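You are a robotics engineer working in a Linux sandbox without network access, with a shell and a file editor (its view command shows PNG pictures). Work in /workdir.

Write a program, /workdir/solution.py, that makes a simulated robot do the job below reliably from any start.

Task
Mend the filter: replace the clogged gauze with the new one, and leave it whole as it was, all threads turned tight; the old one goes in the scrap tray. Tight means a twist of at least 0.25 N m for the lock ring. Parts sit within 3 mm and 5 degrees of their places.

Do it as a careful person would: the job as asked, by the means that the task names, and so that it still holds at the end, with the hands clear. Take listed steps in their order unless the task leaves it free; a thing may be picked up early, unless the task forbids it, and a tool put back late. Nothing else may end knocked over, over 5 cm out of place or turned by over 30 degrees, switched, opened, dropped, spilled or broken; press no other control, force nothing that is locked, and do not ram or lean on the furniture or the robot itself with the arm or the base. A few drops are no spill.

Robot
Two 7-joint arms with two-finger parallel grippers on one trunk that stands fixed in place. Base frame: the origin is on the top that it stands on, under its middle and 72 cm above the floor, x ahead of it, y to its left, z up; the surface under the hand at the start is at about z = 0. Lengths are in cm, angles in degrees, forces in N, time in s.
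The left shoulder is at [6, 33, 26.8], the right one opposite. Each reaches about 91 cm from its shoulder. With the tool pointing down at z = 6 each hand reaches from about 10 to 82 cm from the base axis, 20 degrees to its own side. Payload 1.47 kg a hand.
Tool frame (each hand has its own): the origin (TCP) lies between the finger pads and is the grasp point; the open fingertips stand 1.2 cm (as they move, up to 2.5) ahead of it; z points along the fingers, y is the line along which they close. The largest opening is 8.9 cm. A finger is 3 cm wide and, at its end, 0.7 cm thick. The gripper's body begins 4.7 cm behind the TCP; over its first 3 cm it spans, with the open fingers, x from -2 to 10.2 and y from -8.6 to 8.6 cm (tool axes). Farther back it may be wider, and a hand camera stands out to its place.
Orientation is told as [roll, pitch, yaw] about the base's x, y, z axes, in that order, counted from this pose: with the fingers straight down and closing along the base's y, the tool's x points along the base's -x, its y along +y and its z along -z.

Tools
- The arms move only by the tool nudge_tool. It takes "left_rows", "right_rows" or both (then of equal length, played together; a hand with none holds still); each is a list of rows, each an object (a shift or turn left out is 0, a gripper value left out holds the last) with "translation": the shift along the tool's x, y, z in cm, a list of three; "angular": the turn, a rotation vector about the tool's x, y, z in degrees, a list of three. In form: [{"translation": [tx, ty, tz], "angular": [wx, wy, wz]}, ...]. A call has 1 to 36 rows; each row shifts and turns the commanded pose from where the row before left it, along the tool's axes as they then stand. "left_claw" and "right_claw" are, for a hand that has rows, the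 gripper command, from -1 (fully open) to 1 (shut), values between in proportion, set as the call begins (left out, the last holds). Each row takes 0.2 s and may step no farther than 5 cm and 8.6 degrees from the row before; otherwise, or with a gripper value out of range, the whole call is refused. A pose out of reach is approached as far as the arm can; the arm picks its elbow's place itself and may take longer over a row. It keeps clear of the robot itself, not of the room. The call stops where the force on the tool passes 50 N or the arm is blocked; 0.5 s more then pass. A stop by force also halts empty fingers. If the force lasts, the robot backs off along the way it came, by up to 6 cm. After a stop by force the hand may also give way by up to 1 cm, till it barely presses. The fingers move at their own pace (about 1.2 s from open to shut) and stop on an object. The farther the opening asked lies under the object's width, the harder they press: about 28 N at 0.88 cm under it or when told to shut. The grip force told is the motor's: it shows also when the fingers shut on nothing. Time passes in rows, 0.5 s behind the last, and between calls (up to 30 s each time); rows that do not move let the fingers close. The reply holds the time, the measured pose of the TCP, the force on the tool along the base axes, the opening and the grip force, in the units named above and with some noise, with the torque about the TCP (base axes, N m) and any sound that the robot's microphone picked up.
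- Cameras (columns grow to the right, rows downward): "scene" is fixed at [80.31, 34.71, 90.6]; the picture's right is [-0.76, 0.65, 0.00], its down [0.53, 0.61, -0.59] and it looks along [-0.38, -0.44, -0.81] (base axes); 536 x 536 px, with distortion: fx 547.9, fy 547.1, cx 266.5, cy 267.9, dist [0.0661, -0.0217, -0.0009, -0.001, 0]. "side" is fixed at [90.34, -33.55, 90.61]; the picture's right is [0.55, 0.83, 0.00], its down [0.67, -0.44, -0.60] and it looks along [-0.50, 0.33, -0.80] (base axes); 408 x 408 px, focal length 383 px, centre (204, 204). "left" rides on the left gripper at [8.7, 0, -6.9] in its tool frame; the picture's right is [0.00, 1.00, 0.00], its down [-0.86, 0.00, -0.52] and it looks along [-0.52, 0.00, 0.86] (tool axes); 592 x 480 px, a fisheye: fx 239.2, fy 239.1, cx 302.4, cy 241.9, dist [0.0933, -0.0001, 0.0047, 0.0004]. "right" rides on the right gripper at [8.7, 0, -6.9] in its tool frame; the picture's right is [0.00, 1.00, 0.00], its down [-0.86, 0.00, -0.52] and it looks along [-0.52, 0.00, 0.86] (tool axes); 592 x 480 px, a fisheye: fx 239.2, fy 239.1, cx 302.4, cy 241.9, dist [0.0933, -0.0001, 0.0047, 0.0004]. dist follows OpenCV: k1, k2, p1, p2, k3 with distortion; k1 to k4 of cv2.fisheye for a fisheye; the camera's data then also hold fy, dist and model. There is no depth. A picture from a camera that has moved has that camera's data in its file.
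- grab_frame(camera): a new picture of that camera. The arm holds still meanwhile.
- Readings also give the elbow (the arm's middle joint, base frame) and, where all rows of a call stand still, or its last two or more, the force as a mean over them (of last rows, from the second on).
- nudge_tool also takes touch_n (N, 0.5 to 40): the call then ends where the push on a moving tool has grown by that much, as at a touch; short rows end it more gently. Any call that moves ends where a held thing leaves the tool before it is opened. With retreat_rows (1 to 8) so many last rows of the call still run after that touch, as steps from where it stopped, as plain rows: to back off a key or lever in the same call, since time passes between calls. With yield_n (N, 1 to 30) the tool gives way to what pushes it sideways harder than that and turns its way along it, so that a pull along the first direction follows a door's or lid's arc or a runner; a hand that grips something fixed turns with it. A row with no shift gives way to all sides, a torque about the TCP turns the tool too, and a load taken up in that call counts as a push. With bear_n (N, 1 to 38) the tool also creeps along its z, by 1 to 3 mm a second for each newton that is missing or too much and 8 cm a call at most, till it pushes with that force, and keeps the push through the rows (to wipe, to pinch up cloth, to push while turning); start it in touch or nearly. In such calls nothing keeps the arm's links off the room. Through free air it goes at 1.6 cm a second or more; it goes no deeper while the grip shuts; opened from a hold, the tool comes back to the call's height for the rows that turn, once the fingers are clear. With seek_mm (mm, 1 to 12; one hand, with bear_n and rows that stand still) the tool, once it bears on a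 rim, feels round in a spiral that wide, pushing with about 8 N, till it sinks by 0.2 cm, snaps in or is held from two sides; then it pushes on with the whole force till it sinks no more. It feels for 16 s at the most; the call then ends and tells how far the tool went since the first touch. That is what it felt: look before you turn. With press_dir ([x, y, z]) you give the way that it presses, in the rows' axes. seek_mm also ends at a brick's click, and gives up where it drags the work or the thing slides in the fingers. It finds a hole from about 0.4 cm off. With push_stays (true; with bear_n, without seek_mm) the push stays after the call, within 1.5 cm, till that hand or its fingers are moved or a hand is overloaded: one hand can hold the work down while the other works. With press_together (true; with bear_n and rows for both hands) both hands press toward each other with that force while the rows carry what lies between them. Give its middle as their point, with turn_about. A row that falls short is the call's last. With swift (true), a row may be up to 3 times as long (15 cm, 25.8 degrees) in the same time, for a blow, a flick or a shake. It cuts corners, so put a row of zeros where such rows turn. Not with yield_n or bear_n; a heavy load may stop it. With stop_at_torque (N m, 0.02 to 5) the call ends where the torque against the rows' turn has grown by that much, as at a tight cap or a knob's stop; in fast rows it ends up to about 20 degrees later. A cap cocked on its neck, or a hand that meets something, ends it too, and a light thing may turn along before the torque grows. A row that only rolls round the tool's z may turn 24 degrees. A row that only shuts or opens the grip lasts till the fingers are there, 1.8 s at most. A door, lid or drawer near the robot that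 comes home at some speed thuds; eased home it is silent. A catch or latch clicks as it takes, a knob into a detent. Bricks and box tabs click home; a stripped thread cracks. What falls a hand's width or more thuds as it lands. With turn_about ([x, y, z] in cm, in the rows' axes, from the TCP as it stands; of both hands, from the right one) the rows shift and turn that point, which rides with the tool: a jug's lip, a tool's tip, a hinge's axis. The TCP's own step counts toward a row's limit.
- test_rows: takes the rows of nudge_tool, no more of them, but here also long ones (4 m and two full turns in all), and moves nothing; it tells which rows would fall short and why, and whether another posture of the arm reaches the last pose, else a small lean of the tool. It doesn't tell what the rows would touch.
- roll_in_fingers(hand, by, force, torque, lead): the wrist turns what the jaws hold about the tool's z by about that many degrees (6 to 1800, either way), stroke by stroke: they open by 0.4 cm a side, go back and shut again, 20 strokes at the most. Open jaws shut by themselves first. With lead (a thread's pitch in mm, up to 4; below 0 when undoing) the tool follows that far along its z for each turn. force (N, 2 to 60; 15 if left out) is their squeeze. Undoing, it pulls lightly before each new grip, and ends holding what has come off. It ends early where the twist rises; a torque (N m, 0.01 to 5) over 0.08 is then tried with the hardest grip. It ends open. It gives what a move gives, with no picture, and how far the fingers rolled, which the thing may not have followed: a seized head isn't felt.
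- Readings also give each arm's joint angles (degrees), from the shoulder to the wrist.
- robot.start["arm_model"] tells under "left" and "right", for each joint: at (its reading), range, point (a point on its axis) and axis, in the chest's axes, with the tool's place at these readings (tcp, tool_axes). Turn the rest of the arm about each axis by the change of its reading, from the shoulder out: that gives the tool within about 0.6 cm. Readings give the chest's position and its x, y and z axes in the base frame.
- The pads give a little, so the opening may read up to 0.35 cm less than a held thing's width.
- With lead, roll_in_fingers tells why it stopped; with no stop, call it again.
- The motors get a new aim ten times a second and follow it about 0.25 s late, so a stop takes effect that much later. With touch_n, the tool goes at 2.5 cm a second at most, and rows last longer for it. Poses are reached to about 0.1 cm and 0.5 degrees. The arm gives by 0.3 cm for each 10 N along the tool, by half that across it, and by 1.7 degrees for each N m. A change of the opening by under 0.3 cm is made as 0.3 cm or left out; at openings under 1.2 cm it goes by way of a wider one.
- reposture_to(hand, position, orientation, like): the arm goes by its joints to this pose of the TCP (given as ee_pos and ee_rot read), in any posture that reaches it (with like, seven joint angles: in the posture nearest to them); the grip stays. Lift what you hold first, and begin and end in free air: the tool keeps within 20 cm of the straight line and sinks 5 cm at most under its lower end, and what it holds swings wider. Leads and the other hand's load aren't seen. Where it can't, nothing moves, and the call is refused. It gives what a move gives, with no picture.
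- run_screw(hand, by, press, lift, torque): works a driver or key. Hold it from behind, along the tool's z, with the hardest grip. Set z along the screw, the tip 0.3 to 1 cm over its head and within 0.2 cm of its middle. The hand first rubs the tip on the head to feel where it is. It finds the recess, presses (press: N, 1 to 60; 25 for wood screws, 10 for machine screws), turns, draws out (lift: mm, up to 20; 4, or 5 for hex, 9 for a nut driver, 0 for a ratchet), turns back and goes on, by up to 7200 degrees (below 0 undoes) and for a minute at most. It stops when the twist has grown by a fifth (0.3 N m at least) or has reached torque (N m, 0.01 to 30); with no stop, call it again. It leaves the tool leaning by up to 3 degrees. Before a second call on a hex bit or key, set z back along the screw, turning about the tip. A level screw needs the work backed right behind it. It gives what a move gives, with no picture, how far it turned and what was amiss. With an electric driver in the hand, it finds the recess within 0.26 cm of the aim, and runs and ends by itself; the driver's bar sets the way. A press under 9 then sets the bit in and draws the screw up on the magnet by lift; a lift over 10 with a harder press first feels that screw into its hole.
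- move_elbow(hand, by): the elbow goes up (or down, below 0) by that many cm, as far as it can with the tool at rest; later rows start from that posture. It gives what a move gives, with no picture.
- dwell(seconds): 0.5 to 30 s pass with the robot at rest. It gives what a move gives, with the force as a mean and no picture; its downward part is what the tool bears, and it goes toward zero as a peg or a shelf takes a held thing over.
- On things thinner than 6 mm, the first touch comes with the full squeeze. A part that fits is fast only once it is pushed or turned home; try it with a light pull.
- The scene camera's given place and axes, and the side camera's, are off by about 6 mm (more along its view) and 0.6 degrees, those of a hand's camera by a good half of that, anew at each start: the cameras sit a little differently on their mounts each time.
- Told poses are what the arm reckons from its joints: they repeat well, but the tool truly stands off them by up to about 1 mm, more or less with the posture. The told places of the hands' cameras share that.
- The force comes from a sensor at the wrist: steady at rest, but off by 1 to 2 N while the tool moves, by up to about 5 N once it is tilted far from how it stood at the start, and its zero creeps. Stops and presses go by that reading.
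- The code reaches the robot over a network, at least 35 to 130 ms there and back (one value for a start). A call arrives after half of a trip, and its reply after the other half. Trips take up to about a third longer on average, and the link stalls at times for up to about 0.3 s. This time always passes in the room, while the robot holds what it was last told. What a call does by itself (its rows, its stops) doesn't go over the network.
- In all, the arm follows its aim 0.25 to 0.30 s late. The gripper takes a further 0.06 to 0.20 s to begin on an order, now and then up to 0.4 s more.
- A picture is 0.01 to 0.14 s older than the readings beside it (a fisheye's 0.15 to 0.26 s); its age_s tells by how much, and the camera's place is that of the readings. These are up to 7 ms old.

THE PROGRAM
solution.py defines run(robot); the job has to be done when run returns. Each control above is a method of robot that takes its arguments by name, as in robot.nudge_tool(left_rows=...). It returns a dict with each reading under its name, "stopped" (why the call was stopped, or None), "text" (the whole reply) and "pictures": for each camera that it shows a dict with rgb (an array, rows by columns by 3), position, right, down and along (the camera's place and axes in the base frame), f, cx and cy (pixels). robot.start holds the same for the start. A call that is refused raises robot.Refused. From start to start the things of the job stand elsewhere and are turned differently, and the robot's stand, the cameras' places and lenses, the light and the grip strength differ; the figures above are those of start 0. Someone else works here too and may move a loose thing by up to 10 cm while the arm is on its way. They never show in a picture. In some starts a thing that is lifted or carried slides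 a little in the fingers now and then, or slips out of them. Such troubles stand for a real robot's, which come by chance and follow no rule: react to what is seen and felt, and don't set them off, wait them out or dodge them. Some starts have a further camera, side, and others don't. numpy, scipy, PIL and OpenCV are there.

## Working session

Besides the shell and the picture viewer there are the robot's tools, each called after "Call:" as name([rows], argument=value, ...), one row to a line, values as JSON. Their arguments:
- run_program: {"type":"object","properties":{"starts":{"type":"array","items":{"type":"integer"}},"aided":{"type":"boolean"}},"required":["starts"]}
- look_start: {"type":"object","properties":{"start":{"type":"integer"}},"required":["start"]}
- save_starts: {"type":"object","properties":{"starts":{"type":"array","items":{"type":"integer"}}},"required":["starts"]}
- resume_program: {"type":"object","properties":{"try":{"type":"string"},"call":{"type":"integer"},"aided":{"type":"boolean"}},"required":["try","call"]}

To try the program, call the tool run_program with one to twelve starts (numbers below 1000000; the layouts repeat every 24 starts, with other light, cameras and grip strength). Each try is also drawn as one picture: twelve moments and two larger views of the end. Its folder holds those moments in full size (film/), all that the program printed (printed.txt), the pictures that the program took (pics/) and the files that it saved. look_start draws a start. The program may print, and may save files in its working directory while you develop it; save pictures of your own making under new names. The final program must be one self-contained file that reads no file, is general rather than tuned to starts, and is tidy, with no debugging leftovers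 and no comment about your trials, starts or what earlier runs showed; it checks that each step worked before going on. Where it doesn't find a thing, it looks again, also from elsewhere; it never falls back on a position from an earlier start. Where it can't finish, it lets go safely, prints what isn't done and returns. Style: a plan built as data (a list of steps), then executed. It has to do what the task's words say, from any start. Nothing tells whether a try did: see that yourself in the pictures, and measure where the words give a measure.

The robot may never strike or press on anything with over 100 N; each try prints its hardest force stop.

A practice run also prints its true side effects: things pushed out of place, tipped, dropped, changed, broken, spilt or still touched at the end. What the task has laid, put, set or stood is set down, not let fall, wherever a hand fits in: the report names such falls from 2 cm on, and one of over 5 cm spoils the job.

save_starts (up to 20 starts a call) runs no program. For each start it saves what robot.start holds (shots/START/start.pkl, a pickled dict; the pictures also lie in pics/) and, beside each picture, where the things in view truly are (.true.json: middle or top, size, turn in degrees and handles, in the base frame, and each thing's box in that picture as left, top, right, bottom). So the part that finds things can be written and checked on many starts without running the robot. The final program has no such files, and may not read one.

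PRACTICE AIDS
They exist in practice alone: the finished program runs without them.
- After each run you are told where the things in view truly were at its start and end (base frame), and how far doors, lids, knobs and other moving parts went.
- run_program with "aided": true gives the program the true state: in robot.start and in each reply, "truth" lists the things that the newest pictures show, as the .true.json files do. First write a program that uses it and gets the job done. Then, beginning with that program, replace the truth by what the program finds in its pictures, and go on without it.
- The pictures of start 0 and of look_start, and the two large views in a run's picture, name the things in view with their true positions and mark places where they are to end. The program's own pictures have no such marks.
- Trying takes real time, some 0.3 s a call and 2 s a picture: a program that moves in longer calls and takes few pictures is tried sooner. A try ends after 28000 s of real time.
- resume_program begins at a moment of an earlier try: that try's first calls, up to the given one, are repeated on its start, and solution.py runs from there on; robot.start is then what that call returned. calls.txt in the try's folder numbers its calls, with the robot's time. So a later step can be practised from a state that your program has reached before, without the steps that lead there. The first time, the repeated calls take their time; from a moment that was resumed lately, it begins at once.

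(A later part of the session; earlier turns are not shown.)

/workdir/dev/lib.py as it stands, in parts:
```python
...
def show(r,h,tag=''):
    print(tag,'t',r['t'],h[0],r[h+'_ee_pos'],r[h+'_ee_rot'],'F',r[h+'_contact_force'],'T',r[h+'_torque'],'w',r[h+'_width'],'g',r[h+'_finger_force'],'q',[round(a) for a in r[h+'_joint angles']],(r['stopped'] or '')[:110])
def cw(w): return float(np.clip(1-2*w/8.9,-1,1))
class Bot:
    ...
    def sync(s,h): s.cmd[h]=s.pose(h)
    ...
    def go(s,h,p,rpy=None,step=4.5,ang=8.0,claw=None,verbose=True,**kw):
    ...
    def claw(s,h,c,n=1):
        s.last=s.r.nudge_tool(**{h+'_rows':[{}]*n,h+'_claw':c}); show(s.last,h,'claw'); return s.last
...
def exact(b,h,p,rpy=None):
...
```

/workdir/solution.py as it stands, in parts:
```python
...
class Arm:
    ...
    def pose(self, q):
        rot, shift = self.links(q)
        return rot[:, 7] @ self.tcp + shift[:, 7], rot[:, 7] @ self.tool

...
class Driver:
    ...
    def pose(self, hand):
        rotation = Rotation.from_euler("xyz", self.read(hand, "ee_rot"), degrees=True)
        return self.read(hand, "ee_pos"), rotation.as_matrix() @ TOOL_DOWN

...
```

Call:
run_program(starts=[1,3,4,5,7,11,12,14], aided=true)

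```text
start 1: the program ran to its end; ended at 406 s after 259 calls; force stops 0; side effects: none; picture: runs/024_start1/film.png
truly, at the start (base frame, cm): gauze middle [1.8, 22.9, 2.9], turned 109.0 degrees; filter canister middle [9.0, -15.0, 11.3], turned -90.0 degrees; magnet rod middle [9.0, -15.0, 13.9], turned -90.0 degrees; lock ring middle [9.0, -15.0, 7.3], turned -90.0 degrees; scrap top [15.5, -47.1, 0.4], turned -90.0 degrees; leaflet middle [35.1, -24.2, 13.3], turned -83.0 degrees; scrap tray middle [15.5, -47.1, 1.3], turned -90.0 degrees
truly, at the end (base frame, cm): gauze middle [1.8, 22.9, 2.9], turned 109.0 degrees; flow baffle middle [27.0, 8.0, 0.9], turned -60.0 degrees; filter canister middle [-3.0, -18.9, 3.9], turned -150.0 degrees; magnet rod middle [12.8, 8.9, 3.6], turned -105.0 degrees; lock ring middle [-3.0, -18.9, 1.2], turned -6.0 degrees; clogged gauze middle [29.1, 15.9, 1.5], turned -22.0 degrees; scrap top [15.5, -47.1, 0.4], turned -90.0 degrees; magnet stand middle [12.9, 8.9, 1.5], turned -90.0 degrees; leaflet middle [35.1, -24.2, 13.3], turned -83.0 degrees; scrap tray middle [15.5, -47.1, 1.3], turned -90.0 degrees
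69.  -88.  118.  -70.   82.   11.]
#135 t214 stroke 180 10.96 None [-166.  -62.  -91.  118.  -66.   77.   10.]
#141 t227 stroke 180 11.05 None [-166.  -58.  -93.  119.  -62.   73.    8.]
#147 t239 stroke 180 11.16 None [-166.  -52.  -95.  119.  -58.   69.    6.]
#153 t252 stroke 180 11.25 None [-166.  -49.  -97.  120.  -55.   66.    4.]
#159 t264 stroke 180 11.33 None [-164.  -44. -100.  120.  -50.   62.    2.]
#165 t276 stroke 180 11.36 None [-164.  -40. -102.  120.  -47.   61.   -0.]
#168 t280 STEP set the canister and ring aside
   stance left option 135.0 slack 3.4 [ 95.   2.  -8. 113.   0.  66.  41.]
   #178 posture off [ 95.   2.  -8. 113.   0.  66.  41.] [-12.   0.  12.  -0.  -1.   0.   1.]
#180 t301 measure left canister expected [  8.92 -15.02] 15.2 true [  9.  -15.   15.2   0. ] error [0.1 0. ] found [  9.1 -15. ]
#190 t319 held canister [  9.05 -14.98  24.08] [('filter canister', [9.0, -14.9, 21.3], 0), ('lock ring', [9.0, -15.0, 17.4], 0), ('clogged gauze', [9.0, -15.0, 9.9], 0)]
   stance left option 75.0 slack 2.9 [ 87.  15.  14. 109.  -4.  57.  -2.]
#198 t330 put canister [0. 0.] short -0.02
#204 t337 measure left canister expected [ -3. -19.] 7.8 true [ -3.  -18.9   7.8   0. ] error [ 0.02 -0.04] found [ -2.98 -18.94]
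#204 t337 STEP set the flow baffle aside
   stance left option 135.0 slack 3.6 [ 75.   2.  12. 114.  -1.  64.  42.]
   #210 posture off [ 75.   2.  12. 114.  -1.  64.  42.] [-14.   0.  14.   0.  -1.  -0.   0.]
#212 t346 measure left baffle expected [  8.92 -15.02] 13.9 true [  9.  -15.   13.9   0. ] error [0.04 0.02] found [  9.04 -14.98]
#226 t365 held flow baffle [  9.02 -14.87  22.89] [('flow baffle', [9.0, -14.9, 20.4], 0), ('clogged gauze', [9.0, -14.9, 17.3], 1)]
   stance left option 165.0 slack 3.4 [ 51. -16.  -1. 156.  -0.  41.  35.]
   #227 reposture_to heard: thud
#234 t376 put flow baffle [0. 0.] short 0.02
#240 t382 measure left baffle expected [27.  8.] 1.8 true [27.   8.   1.8  0. ] error [0.12 0.  ] found [27.12  8.  ]
#240 t382 STEP put the clogged gauze in the scrap tray
   stance right option 15.0 slack 2.6 [  63.  -46.   -4.  155.   11.   85. -137.]
#245 t391 measure right gauze expected [  8.92 -15.02] 12.8 true [29.1 15.9  3.5 90. ] error [-20.42 -31.14] found [  8.68 -15.24]
Stopped: the clogged gauze is not in the fingers. Not done: put the clogged gauze in the scrap tray; fit the new gauze; fit the flow baffle; fit the canister and ring; run the lock ring on; tighten the lock ring; fit the magnet rod.

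start 3: the program ran to its end; ended at 73 s after 45 calls; force stops 0; side effects: sf magnet is still touched; picture: runs/024_start3/film.png
truly, at the start (base frame, cm): gauze middle [30.5, -31.3, 2.9], turned 86.0 degrees; filter canister middle [21.0, -15.0, 11.3], turned 90.0 degrees; magnet rod middle [21.0, -15.0, 13.9], turned 90.0 degrees; lock ring middle [21.0, -15.0, 7.3], turned 90.0 degrees; scrap top [16.9, 11.7, 0.4], turned 94.0 degrees; magnet stand middle [17.0, -39.0, 1.5], turned 90.0 degrees
truly, at the end (base frame, cm): gauze middle [30.5, -31.3, 2.9], turned 86.0 degrees; filter canister middle [21.0, -15.0, 11.3], turned 90.0 degrees; magnet rod middle [20.9, -14.9, 21.9], turned 90.0 degrees; lock ring middle [21.0, -15.0, 7.3], turned 90.0 degrees; scrap top [16.9, 11.7, 0.4], turned 94.0 degrees; magnet stand middle [17.0, -39.0, 1.5], turned 90.0 degrees; scrap tray middle [16.9, 11.7, 1.3], turned 94.0 degrees; leaflet middle [-17.6, -7.7, 13.3], turned 88.0 degrees
#0 t0 STEP look over the table
#10 t18 STEP put the magnet rod in its stand
   stance left option [120.   0.] slack 7.1 [ 72.   4.  -1. 105.   0.  71.  11.]
   #14 posture off [-125.    2.    8.   81.   -0.   98. -145.] [ 8.  0. -8. -0.  0.  0. -0.]
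#18 t32 measure left knob expected [ 22.5 -14. ] 16.9 true [ 21.  -15.   16.9   0. ] error [0.24 0.16] found [ 21.24 -14.84]
   stance left option [-60.   0.] slack 2.8 [   5.   19.   74.  109.  -20.   67. -153.]
#23 t40 measure left knob expected [ 21.24 -14.84] 16.9 true [ 21.  -15.   16.9   0. ] error [-0.06  0.  ] found [ 20.94 -15.  ]
   stance left option [30.  0.] slack 9.3 [  5.  14.  75.  99. -14.  77. -67.]
#26 t44 measure left knob expected [ 20.94 -15.  ] 16.9 true [ 21.  -15.   16.9   0. ] error [ 0.42 -0.02] found [ 21.42 -15.02]
   stance left option [-150.    0.] slack 4.2 [ 10.  15.  68. 107. -15.  68. 113.]
#29 t50 measure left knob expected [ 21.42 -15.02] 16.9 true [ 21.  -15.   16.9   0. ] error [0.1  0.16] found [ 21.1  -14.84]
   stance left option [-120.    0.] slack 7.0 [ 14.  10.  63. 104.  -9.  71. 139.]
#32 t53 measure left knob expected [ 21.1  -14.84] 16.9 true [ 21.  -15.   16.9   0. ] error [-0.04  0.12] found [ 20.96 -14.88]
   stance left option -165.0 slack 9.1 [ 26.  11.  61. 106. -30.  75. 111.]
#35 t56 measure left knob expected [ 22.5 -14. ] 16.9 true [ 21.  -15.   16.9   0. ] error [0.2  0.16] found [ 21.2  -14.84]
#45 t72 held magnet rod [ 20.87 -14.94  26.28] [('filter canister', [21.0, -15.0, 11.3], 0), ('magnet rod', [20.9, -14.9, 21.9], 0)]
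   stance left option 30.0 slack 1.2 [ 54.  66.  53.  45. -29.  75. -65.]
Stopped: the right arm finds no way. Not done: put the magnet rod in its stand; break the lock ring loose; run the lock ring off; set the canister and ring aside; set the flow baffle aside; put the clogged gauze in the scrap tray; fit the new gauze; fit the flow baffle; fit the canister and ring; run the lock ring on; tighten the lock ring; fit the magnet rod.

start 4: the program ran to its end; ended at 401 s after 242 calls; force stops 0; side effects: none; picture: runs/024_start4/film.png
truly, at the start (base frame, cm): gauze middle [34.3, 9.5, 2.9], turned -62.0 degrees; filter canister middle [21.0, 25.0, 11.3], turned 90.0 degrees; magnet rod middle [21.0, 25.0, 13.9], turned 90.0 degrees; lock ring middle [21.0, 25.0, 7.3], turned 90.0 degrees; scrap top [21.6, 52.0, 0.4], turned 83.0 degrees; magnet stand middle [17.0, 1.0, 1.5], turned 90.0 degrees; scrap tray middle [21.6, 52.0, 1.3], turned 83.0 degrees
truly, at the end (base frame, cm): gauze middle [34.3, 9.5, 2.9], turned -62.0 degrees; flow baffle middle [33.0, 26.0, 0.9], turned 105.0 degrees; filter canister middle [5.9, 17.1, 3.9], turned 23.0 degrees; magnet rod middle [16.9, 1.1, 3.6], turned 61.0 degrees; lock ring middle [5.9, 17.0, 1.2], turned 83.0 degrees; clogged gauze middle [21.0, 25.0, 9.9], turned 90.0 degrees; scrap top [21.6, 52.0, 0.4], turned 83.0 degrees; scrap tray middle [21.6, 52.0, 1.3], turned 83.0 degrees
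ption 120.0 slack 2.8 [ 61.  11.  31. 116.  -7.  55. 155.]
#186 t303 put canister [0. 0.] short 0.02
#192 t310 measure right canister expected [ 6. 17.] 7.8 true [ 5.9 17.1  7.8  0. ] error [0.04 0.12] found [ 5.94 17.22]
#192 t310 STEP set the flow baffle aside
   stance right option 120.0 slack 2.5 [ 68.  26.  10.  82.  -4.  72. 138.]
#197 t316 measure right baffle expected [21.02 25.16] 13.9 true [21.  25.1 13.9  0. ] error [0.   0.04] found [21.   25.14]
#207 t331 held flow baffle [20.99 25.19 22.88] [('flow baffle', [21.0, 25.1, 20.4], 0), ('clogged gauze', [21.0, 25.0, 9.9], 0)]
   stance right option 135.0 slack 2.8 [ 65.  42.   0.  77.  -0.  61. 111.]
#212 t338 put flow baffle [0. 0.] short 0.0
#218 t344 measure right baffle expected [33. 26.] 1.8 true [33.  26.   1.8  0. ] error [0.1  0.06] found [33.1  26.06]
#218 t344 STEP put the clogged gauze in the scrap tray
   stance left option [30.  0.] slack 2.7 [  54.  -72.  -17.  162.  -16.   89. -101.]
   #223 posture off [  82.  -70.  -35.  121.  -41.  100. -103.] [-12.   7.   0.   2.   7.  -7.  -8.]
#226 t357 measure left gauze expected [21.02 25.16] 12.8 true [21.  25.  12.8  0. ] error [ 0.12 -0.4 ] found [21.12 24.6 ]
   stance left option [-150.    0.] slack 2.5 [ 38. -69.  -8. 169.  -7.  80.  67.]
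#229 t363 measure left gauze expected [21.12 24.6 ] 12.8 true [21.  25.  12.8  0. ] error [-0.08  0.32] found [20.92 25.32]
   stance left option [120.   0.] slack 5.4 [ 37. -68.  -6. 158.  -6.  90. -25.]
#232 t367 measure left gauze expected [20.92 25.32] 12.8 true [21.  25.  12.8  0. ] error [0.46 0.06] found [21.46 25.06]
   stance left option [-60.   0.] slack 1.7 [ 10. -70.  13. 167.  13.  82. 133.]
#235 t372 measure left gauze expected [21.46 25.06] 12.8 true [21.  25.  12.8  0. ] error [-0.28 -0.1 ] found [20.72 24.9 ]
   stance left option [-120.    0.] slack 2.6 [ 14. -70.  10. 163.   9.  87.  77.]
#238 t376 measure left gauze expected [20.72 24.9 ] 12.8 true [21.  25.  12.8  0. ] error [-0.22  0.28] found [20.78 25.28]
   stance left option 30.0 slack 2.4 [114. -59. -43. 151. 144. -82. 124.]
   #241 posture off [ 54.   2. -58. 140.  57.  39.  35.] [-17.  -1.  17.   0.  -1.  -0.   1.]
   #242 posture off [ 43.   0. -61. 146.  71.  14.  12.] [-15.  -0.  15.   0.   0.  -0.  -0.]
Stopped: the left arm finds no way. Not done: put the clogged gauze in the scrap tray; fit the new gauze; fit the flow baffle; fit the canister and ring; run the lock ring on; tighten the lock ring; fit the magnet rod.

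start 5: the program ran to its end; ended at 62 s after 35 calls; force stops 0; side effects: none; picture: runs/024_start5/film.png
truly, at the start (base frame, cm): gauze middle [16.5, -10.2, 2.9], turned 75.0 degrees; filter canister middle [9.0, -15.0, 11.3], turned -90.0 degrees; magnet rod middle [9.0, -15.0, 13.9], turned -90.0 degrees; lock ring middle [9.0, -15.0, 7.3], turned -90.0 degrees; scrap top [5.8, -49.8, 0.4], turned -96.0 degrees; leaflet middle [35.7, -26.4, 13.3], turned -101.0 degrees; magnet stand middle [13.0, 9.0, 1.5], turned -90.0 degrees
truly, at the end (base frame, cm): gauze middle [16.5, -10.2, 2.9], turned 75.0 degrees; filter canister middle [9.0, -15.0, 11.3], turned -90.0 degrees; magnet rod middle [9.0, -15.0, 13.9], turned -90.0 degrees; lock ring middle [9.0, -15.0, 7.3], turned -90.0 degrees; scrap top [5.8, -49.8, 0.4], turned -96.0 degrees; leaflet middle [35.7, -26.4, 13.3], turned -101.0 degrees; magnet stand middle [13.0, 9.0, 1.5], turned -90.0 degrees; scrap tray middle [5.8, -49.8, 1.3], turned -96.0 degrees
#0 t0 STEP look over the table
   #6 posture off [ 69.   5.  -3.  79.  -3.  96. 102.] [-7. -0.  7.  1. -1. -0.  1.]
#11 t17 STEP put the magnet rod in its stand
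   stance left option [-180.    0.] slack 5.9 [ 76.   1.  11. 109.  -0.  70.  87.]
#19 t32 measure left knob expected [  9. -15.] 16.9 true [  9.  -15.   16.9   0. ] error [-0.22  0.42] found [  8.78 -14.58]
   stance left option [0. 0.] slack 2.7 [ 77.   1.  10. 115.  -0.  63. -93.]
   #20 posture off [ 68.   5.  23. 100.  -5.  78.   5.] [ 7. -0. -7. -0.  1.  0. -1.]
   #21 posture off [ 77.   1.  10. 115.  -0.  63. -93.] [-8.  0.  8. -0. -0.  0.  0.]
#23 t39 measure left knob expected [  8.78 -14.58] 16.9 true [  9.  -15.   16.9   0. ] error [-0.08 -0.28] found [  8.92 -15.28]
   stance left option [90.  0.] slack 4.0 [ 68.   1.  19. 104.  -0.  75.  -3.]
#26 t43 measure left knob expected [  8.92 -15.28] 16.9 true [  9.  -15.   16.9   0. ] error [0.26 0.12] found [  9.26 -14.88]
   stance left option [-120.    0.] slack 4.1 [ 67.   2.  19. 113.  -1.  65. 147.]
#29 t48 measure left knob expected [  9.26 -14.88] 16.9 true [  9.  -15.   16.9   0. ] error [-0.36  0.26] found [  8.64 -14.74]
   stance left option [-60.   0.] slack 6.0 [  31.    0.   56.  110.   -0.   70. -153.]
   #30 posture off [ 43.   1.  41. 111.  -1.  69. -39.] [ 18.  -0. -18.   0.   0.  -0.  -0.]
   #31 posture off [  31.    0.   56.  110.   -0.   70. -153.] [ 29.  -0. -29.  -0.   0.   0.   0.]
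   #32 posture off [  31.    0.   56.  110.   -0.   70. -153.] [ 29.  -0. -29.  -0.   0.   0.   0.]
   #33 posture off [  31.    0.   56.  110.   -0.   70. -153.] [ 29.  -0. -29.  -0.   0.   0.   0.]
   #34 posture off [  31.    0.   56.  110.   -0.   70. -153.] [ 29.  -0. -29.  -0.   0.   0.   0.]
   #35 posture off [  31.    0.   56.  110.   -0.   70. -153.] [ 29.  -0. -29.  -0.   0.   0.   0.]
Stopped: the left arm finds no way. Not done: put the magnet rod in its stand; break the lock ring loose; run the lock ring off; set the canister and ring aside; set the flow baffle aside; put the clogged gauze in the scrap tray; fit the new gauze; fit the flow baffle; fit the canister and ring; run the lock ring on; tighten the lock ring; fit the magnet rod.

start 7: the program ran to its end; ended at 323 s after 206 calls; force stops 0; side effects: sf gauze old is still touched; picture: runs/024_start7/film.png
truly, at the start (base frame, cm): gauze middle [13.3, -3.6, 2.9], turned -60.0 degrees; filter canister middle [16.0, 10.0, 11.3], turned 90.0 degrees; magnet rod middle [16.0, 10.0, 13.9], turned 90.0 degrees; lock ring middle [16.0, 10.0, 7.3], turned 90.0 degrees; scrap top [21.5, 33.7, 0.4], turned 104.0 degrees; scrap tray middle [21.5, 33.7, 1.3], turned 104.0 degrees
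truly, at the end (base frame, cm): gauze middle [13.3, -3.6, 2.9], turned -60.0 degrees; flow baffle middle [27.0, -8.1, 0.9], turned 75.0 degrees; filter canister middle [27.1, 10.0, 3.9], turned 120.0 degrees; magnet rod middle [11.9, -14.1, 3.6], turned 39.0 degrees; lock ring middle [27.0, 10.0, 1.2], turned 155.0 degrees; clogged gauze middle [15.9, 10.0, 19.2], turned 90.0 degrees; scrap top [21.5, 33.7, 0.4], turned 104.0 degrees; magnet stand middle [12.0, -14.0, 1.5], turned 90.0 degrees; scrap tray middle [21.5, 33.7, 1.3], turned 104.0 degrees; leaflet middle [-20.6, 16.9, 13.3], turned 80.0 degrees
 0.3]
#90 t128 STEP run the lock ring off
   stance left option 120.0 slack 2.6 [ 65. -46.   1. 152.   1.  74.   6.]
#95 t136 measure left canister expected [15.94  9.98] 15.2 true [16.  10.  15.2  0. ] error [-0.06 -0.02] found [15.94  9.98]
#105 t157 stroke 300 10.93 None [ 33. -42.  38. 168.  31.  52. 134.]
#111 t174 stroke 300 11.1 None [ 32. -43.  40. 167.  33.  53. 132.]
#117 t190 stroke 300 11.27 None [ 30. -44.  41. 167.  34.  54. 131.]
#123 t206 stroke 300 11.38 None [ 29. -45.  43. 167.  36.  56. 130.]
#129 t222 stroke 300 11.4 None [ 27. -46.  44. 166.  37.  56. 129.]
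#132 t226 STEP set the canister and ring aside
   stance left option -90.0 slack 4.1 [ 29. -54.  28. 151.  23.  80. 132.]
#136 t230 measure left canister expected [15.94  9.98] 15.2 true [16.  10.  15.2  0. ] error [-0.06  0.  ] found [15.94 10.  ]
#148 t249 held canister [15.89 10.06 24.09] [('filter canister', [15.9, 10.0, 21.3], 0), ('lock ring', [16.0, 10.0, 17.4], 0), ('clogged gauze', [16.0, 10.0, 9.9], 0)]
   stance left option -60.0 slack 2.6 [ 34. -28.  13. 153.   8.  55. 161.]
#155 t258 put canister [0. 0.] short 0.02
#161 t264 measure left canister expected [27. 10.] 7.8 true [27.1 10.   7.8  0. ] error [-0.12 -0.06] found [26.98  9.94]
#161 t264 STEP set the flow baffle aside
   stance left option -75.0 slack 2.6 [ 53. -47.  11. 154.   8.  73. 163.]
#165 t269 measure left baffle expected [15.94  9.98] 13.9 true [16.  10.  13.9  0. ] error [-0.06  0.02] found [15.94 10.02]
#177 t286 held flow baffle [15.9  10.02 22.85] [('flow baffle', [15.9, 10.0, 20.4], 0), ('clogged gauze', [16.0, 10.0, 9.9], 0)]
   stance left option -90.0 slack 3.4 [ 51.   8.  12. 129.  -3.  43. 155.]
#185 t296 put flow baffle [0. 0.] short -0.01
#191 t301 measure left baffle expected [27. -8.] 1.8 true [27.  -8.1  1.8  0. ] error [-0.04  0.06] found [26.96 -8.04]
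#191 t301 STEP put the clogged gauze in the scrap tray
   stance left option -90.0 slack 3.1 [ 68. -46.  -2. 156.  -1.  70. 158.]
#196 t307 measure left gauze expected [15.94  9.98] 12.8 true [16.  10.  12.8  0. ] error [-0.06  0.  ] found [15.94 10.  ]
#206 t323 held clogged gauze [15.92  9.95 21.69] [('clogged gauze', [15.9, 10.0, 19.2], 0)]
   stance left option 165.0 slack 0.5 [  72.  -52.  -44.  161.  144.  -66. -137.]
Stopped: the left arm finds no way. Not done: put the clogged gauze in the scrap tray; fit the new gauze; fit the flow baffle; fit the canister and ring; run the lock ring on; tighten the lock ring; fit the magnet rod.

start 11: the program ran to its end; ended at 428 s after 287 calls; force stops 0; side effects: none; picture: runs/024_start11/film.png
truly, at the start (base frame, cm): gauze middle [37.0, -37.7, 2.9], turned 18.0 degrees; filter canister middle [41.0, -5.0, 11.3], turned 90.0 degrees; magnet rod middle [41.0, -5.0, 13.9], turned 90.0 degrees; lock ring middle [41.0, -5.0, 7.3], turned 90.0 degrees; scrap top [47.5, 28.9, 0.4], turned 92.0 degrees; magnet stand middle [37.0, -29.0, 1.5], turned 90.0 degrees; leaflet middle [23.8, 26.8, 13.3], turned 94.0 degrees; scrap tray middle [47.5, 28.9, 1.3], turned 92.0 degrees
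truly, at the end (base frame, cm): gauze middle [41.0, -5.0, 9.9], turned 79.0 degrees; flow baffle middle [43.0, -18.0, 0.9], turned 60.0 degrees; filter canister middle [46.1, 9.0, 3.9], turned 105.0 degrees; magnet rod middle [36.8, -29.0, 3.6], turned 75.0 degrees; lock ring middle [46.0, 9.1, 1.2], turned 131.0 degrees; clogged gauze middle [48.0, 28.0, 3.3], turned 135.0 degrees; scrap top [47.5, 28.9, 0.4], turned 92.0 degrees; magnet stand middle [36.9, -29.0, 1.5], turned 90.0 degrees; scrap tray middle [47.5, 28.9, 1.3], turned 92.0 degrees; leaflet middle [23.8, 26.8, 13.3], turned 94.0 degrees
 gauze [40.95 -5.02 21.76] [('clogged gauze', [41.0, -5.0, 19.2], 0)]
   stance left option -75.0 slack 5.2 [  3.  -3.   4. 134.   0.  49. 112.]
#222 t344 put clogged gauze [0. 0.] short -0.03
#228 t350 measure left gauze expected [48. 28.] 6.2 true [48.  28.   6.2  0. ] error [-0.04 -0.02] found [47.96 27.98]
#228 t350 STEP fit the new gauze
   stance right option [-180.    0.] slack 5.1 [-52. -33.  42. 152.  26.  56. -30.]
#232 t356 measure right gauze expected [ 37.5 -38. ] 5.8 true [ 37.  -37.7   5.8   0. ] error [0.34 0.  ] found [ 37.34 -37.7 ]
   stance right option [0. 0.] slack 2.5 [  45.  -33.  -56.  155.  -35.   51. -161.]
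#237 t363 measure right gauze expected [ 37.34 -37.7 ] 5.8 true [ 37.  -37.7   5.8   0. ] error [-0.02 -0.06] found [ 36.98 -37.76]
   stance right option [-90.   0.] slack 3.5 [ -48.  -35.   36.  150.   23.   62. -118.]
#242 t369 measure right gauze expected [ 36.98 -37.76] 5.8 true [ 37.  -37.7   5.8   0. ] error [0.12 0.12] found [ 37.12 -37.58]
   stance right option [90.  0.] slack 4.0 [-44. -27.  37. 156.  21.  48.  65.]
#245 t375 measure right gauze expected [ 37.12 -37.58] 5.8 true [ 37.  -37.7   5.8   0. ] error [ 0.2  -0.24] found [ 37.2  -37.94]
   stance right option [120.   0.] slack 4.0 [-42. -29.  32. 153.  19.  54.  36.]
#248 t378 measure right gauze expected [ 37.2  -37.94] 5.8 true [ 37.  -37.7   5.8   0. ] error [ 0.3  -0.22] found [ 37.3  -37.92]
   stance right option 120.0 slack 3.7 [-38. -26.  28. 153.  16.  51.  38.]
#251 t380 measure right gauze expected [ 37.5 -38. ] 5.8 true [ 37.  -37.7   5.8   0. ] error [ 0.14 -0.02] found [ 37.14 -37.72]
#261 t396 held new gauze [ 37.07 -37.73  14.76] [('gauze', [37.1, -37.7, 12.2], 0)]
   stance right option -180.0 slack 3.4 [ 15.  -4.  23. 122.   2.  61.  37.]
#265 t401 measure right cup expected [41.   -4.96] 8.2 true [41.  -5.   8.2  0. ] error [ 0.16 -0.04] found [41.16 -5.04]
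#271 t409 put new gauze [0. 0.] short -0.03
#277 t416 measure right gauze expected [41.16 -5.04] 12.8 true [41.  -5.  12.8  0. ] error [ 0.16 -0.06] found [41.16 -5.06]
#277 t416 STEP fit the flow baffle
   stance right option 165.0 slack 3.0 [  4.  -2.  18. 141.   1.  41.  36.]
#283 t423 measure right baffle expected [ 43.04 -18.  ] 1.8 true [ 43.  -18.    1.8   0. ] error [ 0.3  -0.06] found [ 43.3  -18.06]
Stopped: the fingers meet something at the flow baffle. Not done: fit the flow baffle; fit the canister and ring; run the lock ring on; tighten the lock ring; fit the magnet rod.

start 12: the program ran to its end; ended at 141 s after 95 calls; force stops 0; side effects: none; picture: runs/024_start12/film.png
truly, at the start (base frame, cm): gauze middle [21.0, -4.9, 2.9], turned -67.0 degrees; filter canister middle [16.0, 20.0, 11.3], turned 90.0 degrees; magnet rod middle [16.0, 20.0, 13.9], turned 90.0 degrees; lock ring middle [16.0, 20.0, 7.3], turned 90.0 degrees; scrap top [18.4, 45.7, 0.4], turned 72.0 degrees; magnet stand middle [12.0, -4.0, 1.5], turned 90.0 degrees; scrap tray middle [18.4, 45.7, 1.3], turned 72.0 degrees
truly, at the end (base frame, cm): gauze middle [21.0, -4.9, 2.9], turned -67.0 degrees; filter canister middle [16.0, 20.0, 11.3], turned 90.0 degrees; magnet rod middle [11.9, -4.0, 3.6], turned 119.0 degrees; lock ring middle [16.0, 20.0, 7.3], turned 110.0 degrees; scrap top [18.4, 45.7, 0.4], turned 72.0 degrees
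 64.3]
   #72 nudge_tool head pan, tilt: [29.0, 64.3]
   #73 dwell head pan, tilt: [29.0, 64.3]
   #74 nudge_tool head pan, tilt: [29.0, 64.3]
   #75 dwell head pan, tilt: [29.0, 64.3]
   #76 nudge_tool head pan, tilt: [29.0, 64.3]
#76 t115 gripped ring -0.05 [-0.4 -0.3  1.6]
   #77 nudge_tool head pan, tilt: [29.0, 64.3]
#77 t117 loosen 0.07 [-2.5 -0.7  1.6]
   #78 nudge_tool head pan, tilt: [29.0, 64.3]
#78 t118 loosen -0.05 [-0.4  0.5  1. ]
   #79 nudge_tool head pan, tilt: [29.0, 64.3]
#79 t119 loosen -0.06 [-0.2  0.3  0.6]
   #80 nudge_tool head pan, tilt: [29.0, 64.3]
#80 t120 loosen -0.04 [0.5 0.  0.7]
   #81 nudge_tool head pan, tilt: [29.0, 64.3]
#81 t121 loosen -0.06 [ 0.2 -0.1  1.1]
   #82 nudge_tool head pan, tilt: [29.0, 64.3]
#82 t123 loosen 0.04 [-0.3  1.8  1.9]
   #83 nudge_tool head pan, tilt: [29.0, 64.3]
#83 t124 loosen -0.02 [0.3 1.  1.1]
   #84 nudge_tool head pan, tilt: [29.0, 64.3]
#84 t125 loosen -0.06 [0.4 0.5 0.6]
   #85 nudge_tool head pan, tilt: [29.0, 64.3]
   #86 nudge_tool head pan, tilt: [29.0, 64.3]
   #87 nudge_tool head pan, tilt: [29.0, 64.3]
#87 t129 STEP run the lock ring off
   #88 nudge_tool head pan, tilt: [29.0, 64.3]
   stance right option [-180.    0.] slack 2.8 [61. 13. 21. 97. -5. 70. 83.]
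   #89 reposture_to head pan, tilt: [29.0, 64.3]
   #90 reposture_to head pan, tilt: [29.0, 64.3]
   #90 posture off [  95.  -65.  -37.   72.  -73.  145. -137.] [-19.  17. -19.   3.  23. -19. -11.]
   #91 reposture_to head pan, tilt: [29.0, 64.3]
   #91 posture off [  95.  -65.  -37.   72.  -73.  145. -137.] [-20.  18. -20.   3.  24. -20. -12.]
   #92 reposture_to head pan, tilt: [29.0, 64.3]
   #92 posture off [  95.  -65.  -37.   72.  -73.  145. -137.] [-21.  19. -21.   3.  25. -21. -13.]
   #93 reposture_to head pan, tilt: [29.0, 64.3]
   #93 posture off [  95.  -65.  -37.   72.  -73.  145. -137.] [-21.  19. -21.   3.  25. -21. -13.]
   #94 reposture_to head pan, tilt: [29.0, 64.3]
   #94 posture off [  95.  -65.  -37.   72.  -73.  145. -137.] [-21.  19. -21.   3.  25. -21. -13.]
   #95 reposture_to head pan, tilt: [29.0, 64.3]
   #95 posture off [  95.  -65.  -37.   72.  -73.  145. -137.] [-21.  19. -21.   3.  25. -21. -13.]
Stopped: the left arm finds no way. Not done: run the lock ring off; set the canister and ring aside; set the flow baffle aside; put the clogged gauze in the scrap tray; fit the new gauze; fit the flow baffle; fit the canister and ring; run the lock ring on; tighten the lock ring; fit the magnet rod.

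start 14: the program ran to its end; ended at 343 s after 225 calls; force stops 0; side effects: sf gauze old on the floor; picture: runs/024_start14/film.png
truly, at the start (base frame, cm): gauze middle [21.9, -28.6, 2.9], turned -142.0 degrees; filter canister middle [11.0, 15.0, 11.3], turned 90.0 degrees; magnet rod middle [11.0, 15.0, 13.9], turned 90.0 degrees; lock ring middle [11.0, 15.0, 7.3], turned 90.0 degrees; scrap top [9.1, 50.0, 0.4], turned 60.0 degrees
truly, at the end (base frame, cm): gauze middle [21.9, -28.6, 2.9], turned -142.0 degrees; flow baffle middle [23.1, 10.0, 0.9], turned 60.0 degrees; filter canister middle [-4.0, 16.1, 3.9], turned 120.0 degrees; magnet rod middle [7.1, -8.9, 3.6], turned 0.0 degrees; lock ring middle [-4.0, 16.0, 1.2], turned 128.0 degrees; scrap top [9.1, 50.0, 0.4], turned 60.0 degrees
one [  49.   13.   36.  124.  -11.   45. -148.]
#139 t226 stroke 300 11.37 None [  36.   17.   50.  123.  -18.   47. -144.]
#145 t241 stroke 300 11.38 None [  28.   20.   59.  123.  -24.   48. -139.]
#148 t246 STEP set the canister and ring aside
   stance right option 45.0 slack 3.9 [  16.    5.   70.  113.   -5.   66. -137.]
#152 t250 measure right canister expected [11.1  14.88] 15.2 true [11.  15.  15.2  0. ] error [ 0.12 -0.12] found [11.12 14.88]
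#162 t266 held canister [11.09 14.95 24.1 ] [('filter canister', [11.1, 14.9, 21.4], 0), ('lock ring', [11.0, 15.0, 17.4], 0), ('clogged gauze', [11.0, 15.0, 9.9], 0)]
   stance right option 75.0 slack 2.6 [  50.   16.   56.  115.  -16.   56. -142.]
#171 t277 put canister [0. 0.] short -0.03
#177 t284 measure right canister expected [-4. 16.] 7.8 true [-4.  16.1  7.8  0. ] error [ 0.06 -0.16] found [-3.94 15.94]
#177 t284 STEP set the flow baffle aside
   stance right option 60.0 slack 5.3 [  31.    4.   54.  114.   -3.   64. -153.]
#181 t289 measure right baffle expected [11.1  14.88] 13.9 true [11.  14.9 13.9  0. ] error [ 0.06 -0.12] found [11.06 14.78]
#198 t310 held flow baffle [10.99 14.73 22.86] [('flow baffle', [11.1, 14.8, 20.4], 0), ('clogged gauze', [11.0, 14.9, 17.3], 0)]
   stance right option 30.0 slack 3.4 [  35.   10.   34.  128.   -8.   44. -136.]
   #200 nudge_tool heard: thud, thud
#210 t323 put flow baffle [0. 0.] short -0.02
#216 t329 measure right baffle expected [23. 10.] 1.8 true [23.1 10.   1.8  0. ] error [ 0.1  -0.12] found [23.2   9.88]
#216 t329 STEP put the clogged gauze in the scrap tray
   stance left option [120.   0.] slack 3.6 [-63.  73. 152. 159. -27.  92.  48.]
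   #220 posture off [ -61.    2.   27.  103.   -1.   75. -135.] [ 20.  -0. -21.  -0.   1.  -0.  -1.]
   #221 posture off [ -61.    2.   27.  103.   -1.   75. -135.] [ 20.  -0. -21.  -0.   1.   0.  -1.]
   #222 posture off [ -61.    2.   27.  103.   -1.   75. -135.] [ 20.  -0. -21.  -0.   1.  -0.  -1.]
   #223 posture off [ -61.    2.   27.  103.   -1.   75. -135.] [ 20.  -0. -21.  -0.   1.  -0.  -1.]
   #224 posture off [ -61.    2.   27.  103.   -1.   75. -135.] [ 20.  -0. -21.  -0.   1.  -0.  -1.]
   #225 posture off [ -61.    2.   27.  103.   -1.   75. -135.] [ 20.  -0. -21.  -0.   1.  -0.  -1.]
Stopped: the right arm finds no way. Not done: put the clogged gauze in the scrap tray; fit the new gauze; fit the flow baffle; fit the canister and ring; run the lock ring on; tighten the lock ring; fit the magnet rod.
```

```bash
cd /workdir && grep -v "head pan" runs/024_start1/printed.txt | cut -c1-220 | sed -n 1,62p; echo ......; sed -n 212,227p runs/024_start1/calls.txt; echo; tail -8 runs/024_start11/printed.txt | cut -c1-250;  tail -6 runs/024_start11/calls.txt; sed -n 181,200p runs/024_start14/calls.txt
```

```text
#0 t0 STEP look over the table
#9 t16 STEP put the magnet rod in its stand
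   stance right option [150.   0.] slack 5.0 [ 66. -63.   8. 154.   7.  88. 100.]
#15 t26 measure right knob expected [  9.5 -14.5] 16.9 true [  9.  -15.   16.9   0. ] error [ 0.06 -0.44] found [  9.06 -15.44]
   stance right option [-30.   0.] slack 2.8 [ 65. -67.  10. 162.  10.  85. -82.]
#18 t32 measure right knob expected [  9.06 -15.44] 16.9 true [  9.  -15.   16.9   0. ] error [-0.38  0.42] found [  8.62 -14.58]
   stance right option [-120.    0.] slack 8.4 [ 57. -63.  13. 148.  12.  94.   4.]
#21 t36 measure right knob expected [  8.62 -14.58] 16.9 true [  9.  -15.   16.9   0. ] error [0.34 0.2 ] found [  9.34 -14.8 ]
   stance right option [60.  0.] slack 2.4 [  99.  -66.  -13.  159.  -12.   86. -146.]
#24 t41 measure right knob expected [  9.34 -14.8 ] 16.9 true [  9.  -15.   16.9   0. ] error [-0.6  -0.42] found [  8.4  -15.42]
   stance right option [30.  0.] slack 5.2 [  97.  -65.   -8.  155.   -8.   90. -117.]
#27 t44 measure right knob expected [  8.4  -15.42] 16.9 true [  9.  -15.   16.9   0. ] error [-0.64 -0.02] found [  8.36 -15.02]
   stance right option 15.0 slack 2.6 [  92.  -63.   -8.  156.   -7.   87. -106.]
#30 t47 measure right knob expected [  9.5 -14.5] 16.9 true [  9.  -15.   16.9   0. ] error [-0.08 -0.02] found [  8.92 -15.02]
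#40 t61 held magnet rod [  8.9  -15.06  25.85] [('filter canister', [9.0, -15.0, 11.3], 0), ('magnet rod', [9.0, -15.0, 21.8], 0)]
   stance right option 0.0 slack 4.2 [  89.   -3.   -9.  133.   -1.   50. -100.]
#44 t66 measure right stand expected [13.5  9. ] 3.0 true [13.  9.  3.  0.] error [-0.2 -0.1] found [12.8  8.9]
#52 t78 put magnet rod [0. 0.] short 0.02
#58 t84 measure right knob expected [12.8  8.9] 6.6 true [12.8  8.9  6.6  0. ] error [-0.1  -0.04] found [12.7   8.86]
#58 t84 STEP break the lock ring loose
   stance left option [150.   0.] slack 4.4 [ 90.   1.  -4. 111.   0.  67.  56.]
#66 t97 measure left canister expected [  8.92 -15.02] 15.2 true [  9.  -15.   15.2   0. ] error [-0.52  0.14] found [  8.48 -14.86]
   stance left option [-30.   0.] slack 2.5 [  89.    3.   -2.  116.    0.   61. -123.]
#73 t108 measure left canister expected [  8.48 -14.86] 15.2 true [  9.  -15.   15.2   0. ] error [ 0.7 -0.3] found [  9.7 -15.3]
   stance left option [60.  0.] slack 3.1 [ 82.   1.   4. 107.  -0.  72. -34.]
#78 t114 measure left canister expected [  9.7 -15.3] 15.2 true [  9.  -15.   15.2   0. ] error [0.22 0.44] found [  9.22 -14.56]
   stance left option [-120.    0.] slack 3.8 [ 80.   2.   7. 116.  -0.  62. 146.]
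#81 t120 measure left canister expected [  9.22 -14.56] 15.2 true [  9.  -15.   15.2   0. ] error [-0.18 -0.6 ] found [  8.82 -15.6 ]
   stance left option [-150.    0.] slack 3.5 [ 77.   2.  10. 110.  -0.  67. 117.]
#84 t122 measure left canister expected [  8.82 -15.6 ] 15.2 true [  9.  -15.   15.2   0. ] error [-0.44 -0.36] found [  8.56 -15.36]
   stance left option 30.0 slack 2.2 [  72.   -0.   -8.  130.   54.   61. -118.]
   #85 posture off [ 71.   1.  -1. 122.  32.  63. -24.] [-8. -0.  8.  0. -0. -0.  0.]
   #86 posture off [  72.   -0.   -8.  130.   54.   61. -118.] [-13.   0.  13.   0.   0.   0.   0.]
#88 t132 measure left canister expected [  8.92 -15.02] 15.2 true [  9.  -15.   15.2   0. ] error [0.14 0.02] found [  9.14 -14.98]
#97 t145 gripped ring 0.11 [ 0.5  0.5 -0.5]
#98 t147 loosen -0.19 [ 0.9  0.1 -0.6]
#99 t148 loosen -0.05 [ 0.4  0.8 -0.3]
#100 t149 loosen -0.02 [ 0.4  0.6 -0.3]
#101 t150 loosen -0.07 [ 0.8  0.3 -0.5]
#102 t151 loosen -0.07 [-0.4  3.2 -0.1]
#103 t153 loosen -0.13 [-0.2  2.4  0.2]
#104 t154 loosen -0.11 [-0.7  4.2  1. ]
#105 t155 loosen -0.11 [-0.7  3.1  0.2]
#108 t159 STEP run the lock ring off
   stance left option -30.0 slack 0.8 [-161.  -74.  -68.  107.  -67.  106.  -78.]
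#119 t183 measure left canister expected [  8.92 -15.02] 15.2 true [  9.  -15.   15.2   0. ] error [-0.04  0.04] found [  8.96 -14.96]
#129 t202 stroke 180 10.85 None [-166.  -69.  -88.  118.  -70.   82.   11.]
#135 t214 stroke 180 10.96 None [-166.  -62.  -91.  118.  -66.   77.   10.]
#141 t227 stroke 180 11.05 None [-166.  -58.  -93.  119.  -62.   73.    8.]
#147 t239 stroke 180 11.16 None [-166.  -52.  -95.  119.  -58.   69.    6.]
#153 t252 stroke 180 11.25 None [-166.  -49.  -97.  120.  -55.   66.    4.]
#159 t264 stroke 180 11.33 None [-164.  -44. -100.  120.  -50.   62.    2.]
#165 t276 stroke 180 11.36 None [-164.  -40. -102.  120.  -47.   61.   -0.]
#168 t280 STEP set the canister and ring aside
   stance left option 135.0 slack 3.4 [ 95.   2.  -8. 113.   0.  66.  41.]
   #178 posture off [ 95.   2.  -8. 113.   0.  66.  41.] [-12.   0.  12.  -0.  -1.   0.   1.]
#180 t301 measure left canister expected [  8.92 -15.02] 15.2 true [  9.  -15.   15.2   0. ] error [0.1 0. ] found [  9.1 -15. ]
#190 t319 held canister [  9.05 -14.98  24.08] [('filter canister', [9.0, -14.9, 21.3], 0), ('lock ring', [9.0, -15.0, 17.4], 0), ('clogged gauze', [9.0, -15.0, 9.9], 0)]
   stance left option 75.0 slack 2.9 [ 87.  15.  14. 109.  -4.  57.  -2.]
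#198 t330 put canister [0. 0.] short -0.02
#204 t337 measure left canister expected [ -3. -19.] 7.8 true [ -3.  -18.9   7.8   0. ] error [ 0.02 -0.04] found [ -2.98 -18.94]
#204 t337 STEP set the flow baffle aside
......
212 346.3 s grab_frame
213 347.3 s nudge_tool
214 348.3 s nudge_tool
215 349.4 s dwell
216 350.8 s nudge_tool
217 351.6 s nudge_tool
218 352.6 s dwell
219 353.4 s nudge_tool
220 354.5 s dwell
221 355.3 s nudge_tool
222 356.4 s dwell
223 358.5 s nudge_tool
224 361.7 s nudge_tool
225 364.9 s nudge_tool
226 365.0 s grab_frame
227 367.7 s reposture_to

   stance right option -180.0 slack 3.4 [ 15.  -4.  23. 122.   2.  61.  37.]
#265 t401 measure right cup expected [41.   -4.96] 8.2 true [41.  -5.   8.2  0. ] error [ 0.16 -0.04] found [41.16 -5.04]
#271 t409 put new gauze [0. 0.] short -0.03
#277 t416 measure right gauze expected [41.16 -5.04] 12.8 true [41.  -5.  12.8  0. ] error [ 0.16 -0.06] found [41.16 -5.06]
#277 t416 STEP fit the flow baffle
   stance right option 165.0 slack 3.0 [  4.  -2.  18. 141.   1.  41.  36.]
#283 t423 measure right baffle expected [ 43.04 -18.  ] 1.8 true [ 43.  -18.    1.8   0. ] error [ 0.3  -0.06] found [ 43.3  -18.06]
Stopped: the fingers meet something at the flow baffle. Not done: fit the flow baffle; fit the canister and ring; run the lock ring on; tighten the lock ring; fit the magnet rod.
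282 422.6 s dwell
283 422.8 s grab_frame
284 423.8 s nudge_tool
285 424.8 s nudge_tool
286 425.9 s dwell
287 427.5 s nudge_tool
181 288.6 s grab_frame
182 289.6 s nudge_tool
183 290.6 s nudge_tool
184 291.6 s dwell
185 293.1 s nudge_tool
186 293.9 s nudge_tool
187 295.0 s dwell
188 295.8 s nudge_tool
189 296.8 s dwell
190 297.6 s nudge_tool
191 298.6 s dwell
192 299.4 s nudge_tool
193 300.5 s dwell
194 301.2 s nudge_tool
195 303.8 s nudge_tool
196 307.0 s nudge_tool
197 310.1 s nudge_tool
198 310.2 s grab_frame
199 311.8 s reposture_to
200 312.6 s nudge_tool
```

```bash
cd /workdir && cat > dev/held.py <<'E'
import sys,pickle
import numpy as np, cv2
ims=[]
for r in sys.argv[2:]:
  for s in pickle.load(open(r+'/shots.pkl','rb')):
    if s['kind']=='held' and sys.argv[1] in s['part']:
        im=np.asarray(s['pic']['rgb'])[150:420,190:420,::-1]
        im=cv2.resize((255*(im/255)**0.7).astype(np.uint8),None,fx=1.7,fy=1.7,interpolation=cv2.INTER_CUBIC)
        cv2.putText(im,'%s %d'%(r[-9:],s['n']),(8,16),0,0.5,(0,255,255),1); ims.append(im)
c=4
while len(ims)%c: ims.append(np.zeros_like(ims[0]))
cv2.imwrite('view/b.png',np.vstack([np.hstack(ims[i:i+c]) for i in range(0,len(ims),c)][:4]))
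E
python3 dev/held.py baffle runs/024_start{1,14,4,7}; cat dev/lib.py | head -80
```

```text
import numpy as np, cv2, pickle
from scipy.spatial.transform import Rotation as Rot
R0=np.diag([-1.,1.,-1.])
def rpy2R(rpy): return Rot.from_euler('xyz',rpy,degrees=True).as_matrix()@R0
def R2rpy(R): return Rot.from_matrix(R@R0.T).as_euler('xyz',degrees=True)
def show(r,h,tag=''):
    print(tag,'t',r['t'],h[0],r[h+'_ee_pos'],r[h+'_ee_rot'],'F',r[h+'_contact_force'],'T',r[h+'_torque'],'w',r[h+'_width'],'g',r[h+'_finger_force'],'q',[round(a) for a in r[h+'_joint angles']],(r['stopped'] or '')[:110])
def cw(w): return float(np.clip(1-2*w/8.9,-1,1))
class Bot:
    def __init__(s,robot):
        s.r=robot; s.last=robot.start; s.n=0
        s.cmd={h:s.pose(h) for h in ('left','right')}
    def pose(s,h): return np.array(s.last[h+'_ee_pos'],float),rpy2R(s.last[h+'_ee_rot'])
    def sync(s,h): s.cmd[h]=s.pose(h)
    def rows(s,h,p1,R1,step=4.5,ang=8.0):
        p0,Ra=s.cmd[h]
        rv=Rot.from_matrix(Ra.T@R1).as_rotvec()
        n=int(max(1,np.ceil(np.linalg.norm(p1-p0)/step),np.ceil(np.degrees(np.linalg.norm(rv))/ang)))
        out=[];R=Ra
        for i in range(n):
            out.append({'translation':(R.T@((p1-p0)/n)).tolist(),'angular':np.degrees(rv/n).tolist()})
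            R=R@Rot.from_rotvec(rv/n).as_matrix()
        return out
    def go(s,h,p,rpy=None,step=4.5,ang=8.0,claw=None,verbose=True,**kw):
        p=np.array(p,float)
        R=s.cmd[h][1] if rpy is None else rpy2R(rpy)
        rows=s.rows(h,p,R,step,ang)
        while rows:
            a={h+'_rows':rows[:36]}; rows=rows[36:]
            if claw is not None: a[h+'_claw']=claw
            s.last=s.r.nudge_tool(**a,**kw)
            if s.last['stopped']: break
        s.cmd[h]=(p,R)
        if s.last['stopped'] or (np.linalg.norm(s.last[h+'_contact_force'])<2 and np.linalg.norm(s.pose(h)[0]-p)>0.4): s.sync(h)
        if verbose: show(s.last,h,'go')
        return s.last
    def nudge(s,h,rows,tag='nudge',claw=None,**kw):
        if claw is not None: kw[h+'_claw']=claw
        s.last=s.r.nudge_tool(**{h+'_rows':rows},**kw); show(s.last,h,tag); return s.last
    def claw(s,h,c,n=1):
        s.last=s.r.nudge_tool(**{h+'_rows':[{}]*n,h+'_claw':c}); show(s.last,h,'claw'); return s.last
    def call(s,name,**kw):
        r=getattr(s.r,name)(**kw)
        if 't' in r and 'left_ee_pos' in r:
            s.last=r
            if 'hand' in kw: s.sync(kw['hand']); show(r,kw['hand'],name)
        print('   ',[l for l in r['text'].split('\n') if not l.startswith(('t:','left_','right_','chest'))]); return r
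    def pic(s,cam,name=None):
        r=s.r.grab_frame(camera=cam); p=r['pictures'][cam]
        if name:
            pickle.dump({'pic':p,'read':{k:v for k,v in s.last.items() if k!='pictures'}},open(name+'.pkl','wb'))
        return p
def truth(b,cam='scene',only=None):
    r=b.r.grab_frame(camera=cam)
    T=r['truth']
    if isinstance(T,dict): T=T.get('things',T)
    for t in T:
        if only is None or any(o in t['name'] for o in only): print('   ',*[v for k,v in t.items() if k!='box'])
def where(b,name,cams=('side','scene','right')):
    for c in cams:
        T=b.r.grab_frame(camera=c)['truth']
        if isinstance(T,dict): T=T.get('things',T)
        for t in T:
            if t['name']==name:
                print('   ',name,t['centre'],t['yaw'],t['tilt'],t['foot_top_z']); return np.array(t['centre'])
def exact(b,h,p,rpy=None):
    b.go(h,p,rpy,verbose=False); b.last=b.r.dwell(seconds=0.5)
    for i in range(3):
        e=np.array(p)-b.pose(h)[0]
        if np.abs(e).max()<0.04: break
        R=b.cmd[h][1]
        b.last=b.r.nudge_tool(**{h+'_rows':[{'translation':(R.T@e).tolist()},{},{}]})
    show(b.last,h,'exact%d'%i)
```

View /workdir/view/b.png

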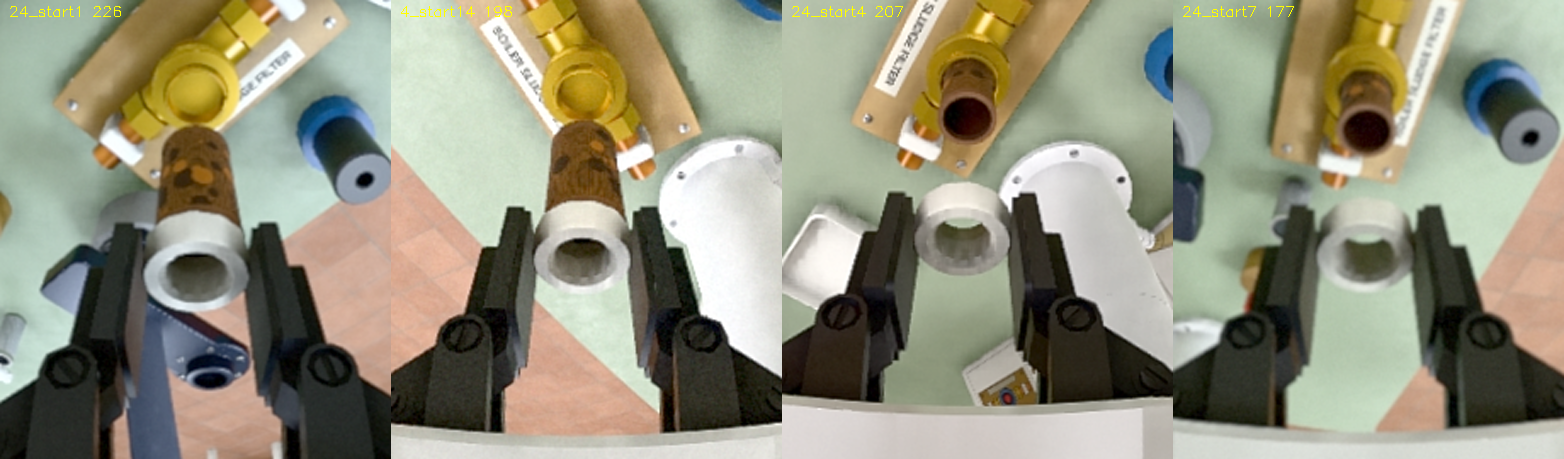

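```bash
cd /workdir && cat dev/mk.sh; cat > dev/e19.py <<'E'
def zs(b,h,tag):
    T=b.r.grab_frame(camera=h)['truth']
    if isinstance(T,dict): T=T.get('things',T)
    print('   ',tag,[(t['name'],t['centre'],t['foot_top_z'],t['tilt']) for t in T if t['name'] in ('clogged gauze','flow baffle')])
def run(robot):
    b=Bot(robot); h='left'; p,R=b.pose(h); show(b.last,h,'start')
    for dz,w,dx in ((0,2.7,0),(0.3,2.7,0),(0,2.95,0),(0.15,2.7,0),(-0.2,2.7,0),(0,2.7,0.1),(0,2.7,-0.1)):
        print('== dz',dz,'w',w,'dx',dx)
        q=p+[0,0,dz]+dx*R[:,1]
        exact(b,h,q)
        b.claw(h,cw(w),2); b.sync(h); s=b.pose(h)[0]
        b.go(h,s+[0,0,0.9],step=0.1,touch_n=5); zs(b,h,'up')
        b.go(h,s,step=0.1,touch_n=3,verbose=False)
        b.claw(h,cw(5.3),2); b.sync(h)
E
sh dev/mk.sh e19 2>&1; head -c 300 solution.py
```

```text
cd /workdir; cat dev/lib.py dev/kin0.py $1 > solution.py
cat: e19: No such file or directory
import numpy as np, cv2, pickle
from scipy.spatial.transform import Rotation as Rot
R0=np.diag([-1.,1.,-1.])
def rpy2R(rpy): return Rot.from_euler('xyz',rpy,degrees=True).as_matrix()@R0
def R2rpy(R): return Rot.from_matrix(R@R0.T).as_euler('xyz',degrees=True)
def show(r,h,tag=''):
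    print(tag,'t',
```

```bash
cd /workdir && sh dev/mk.sh dev/e19.py
```

```text
(no output)
```

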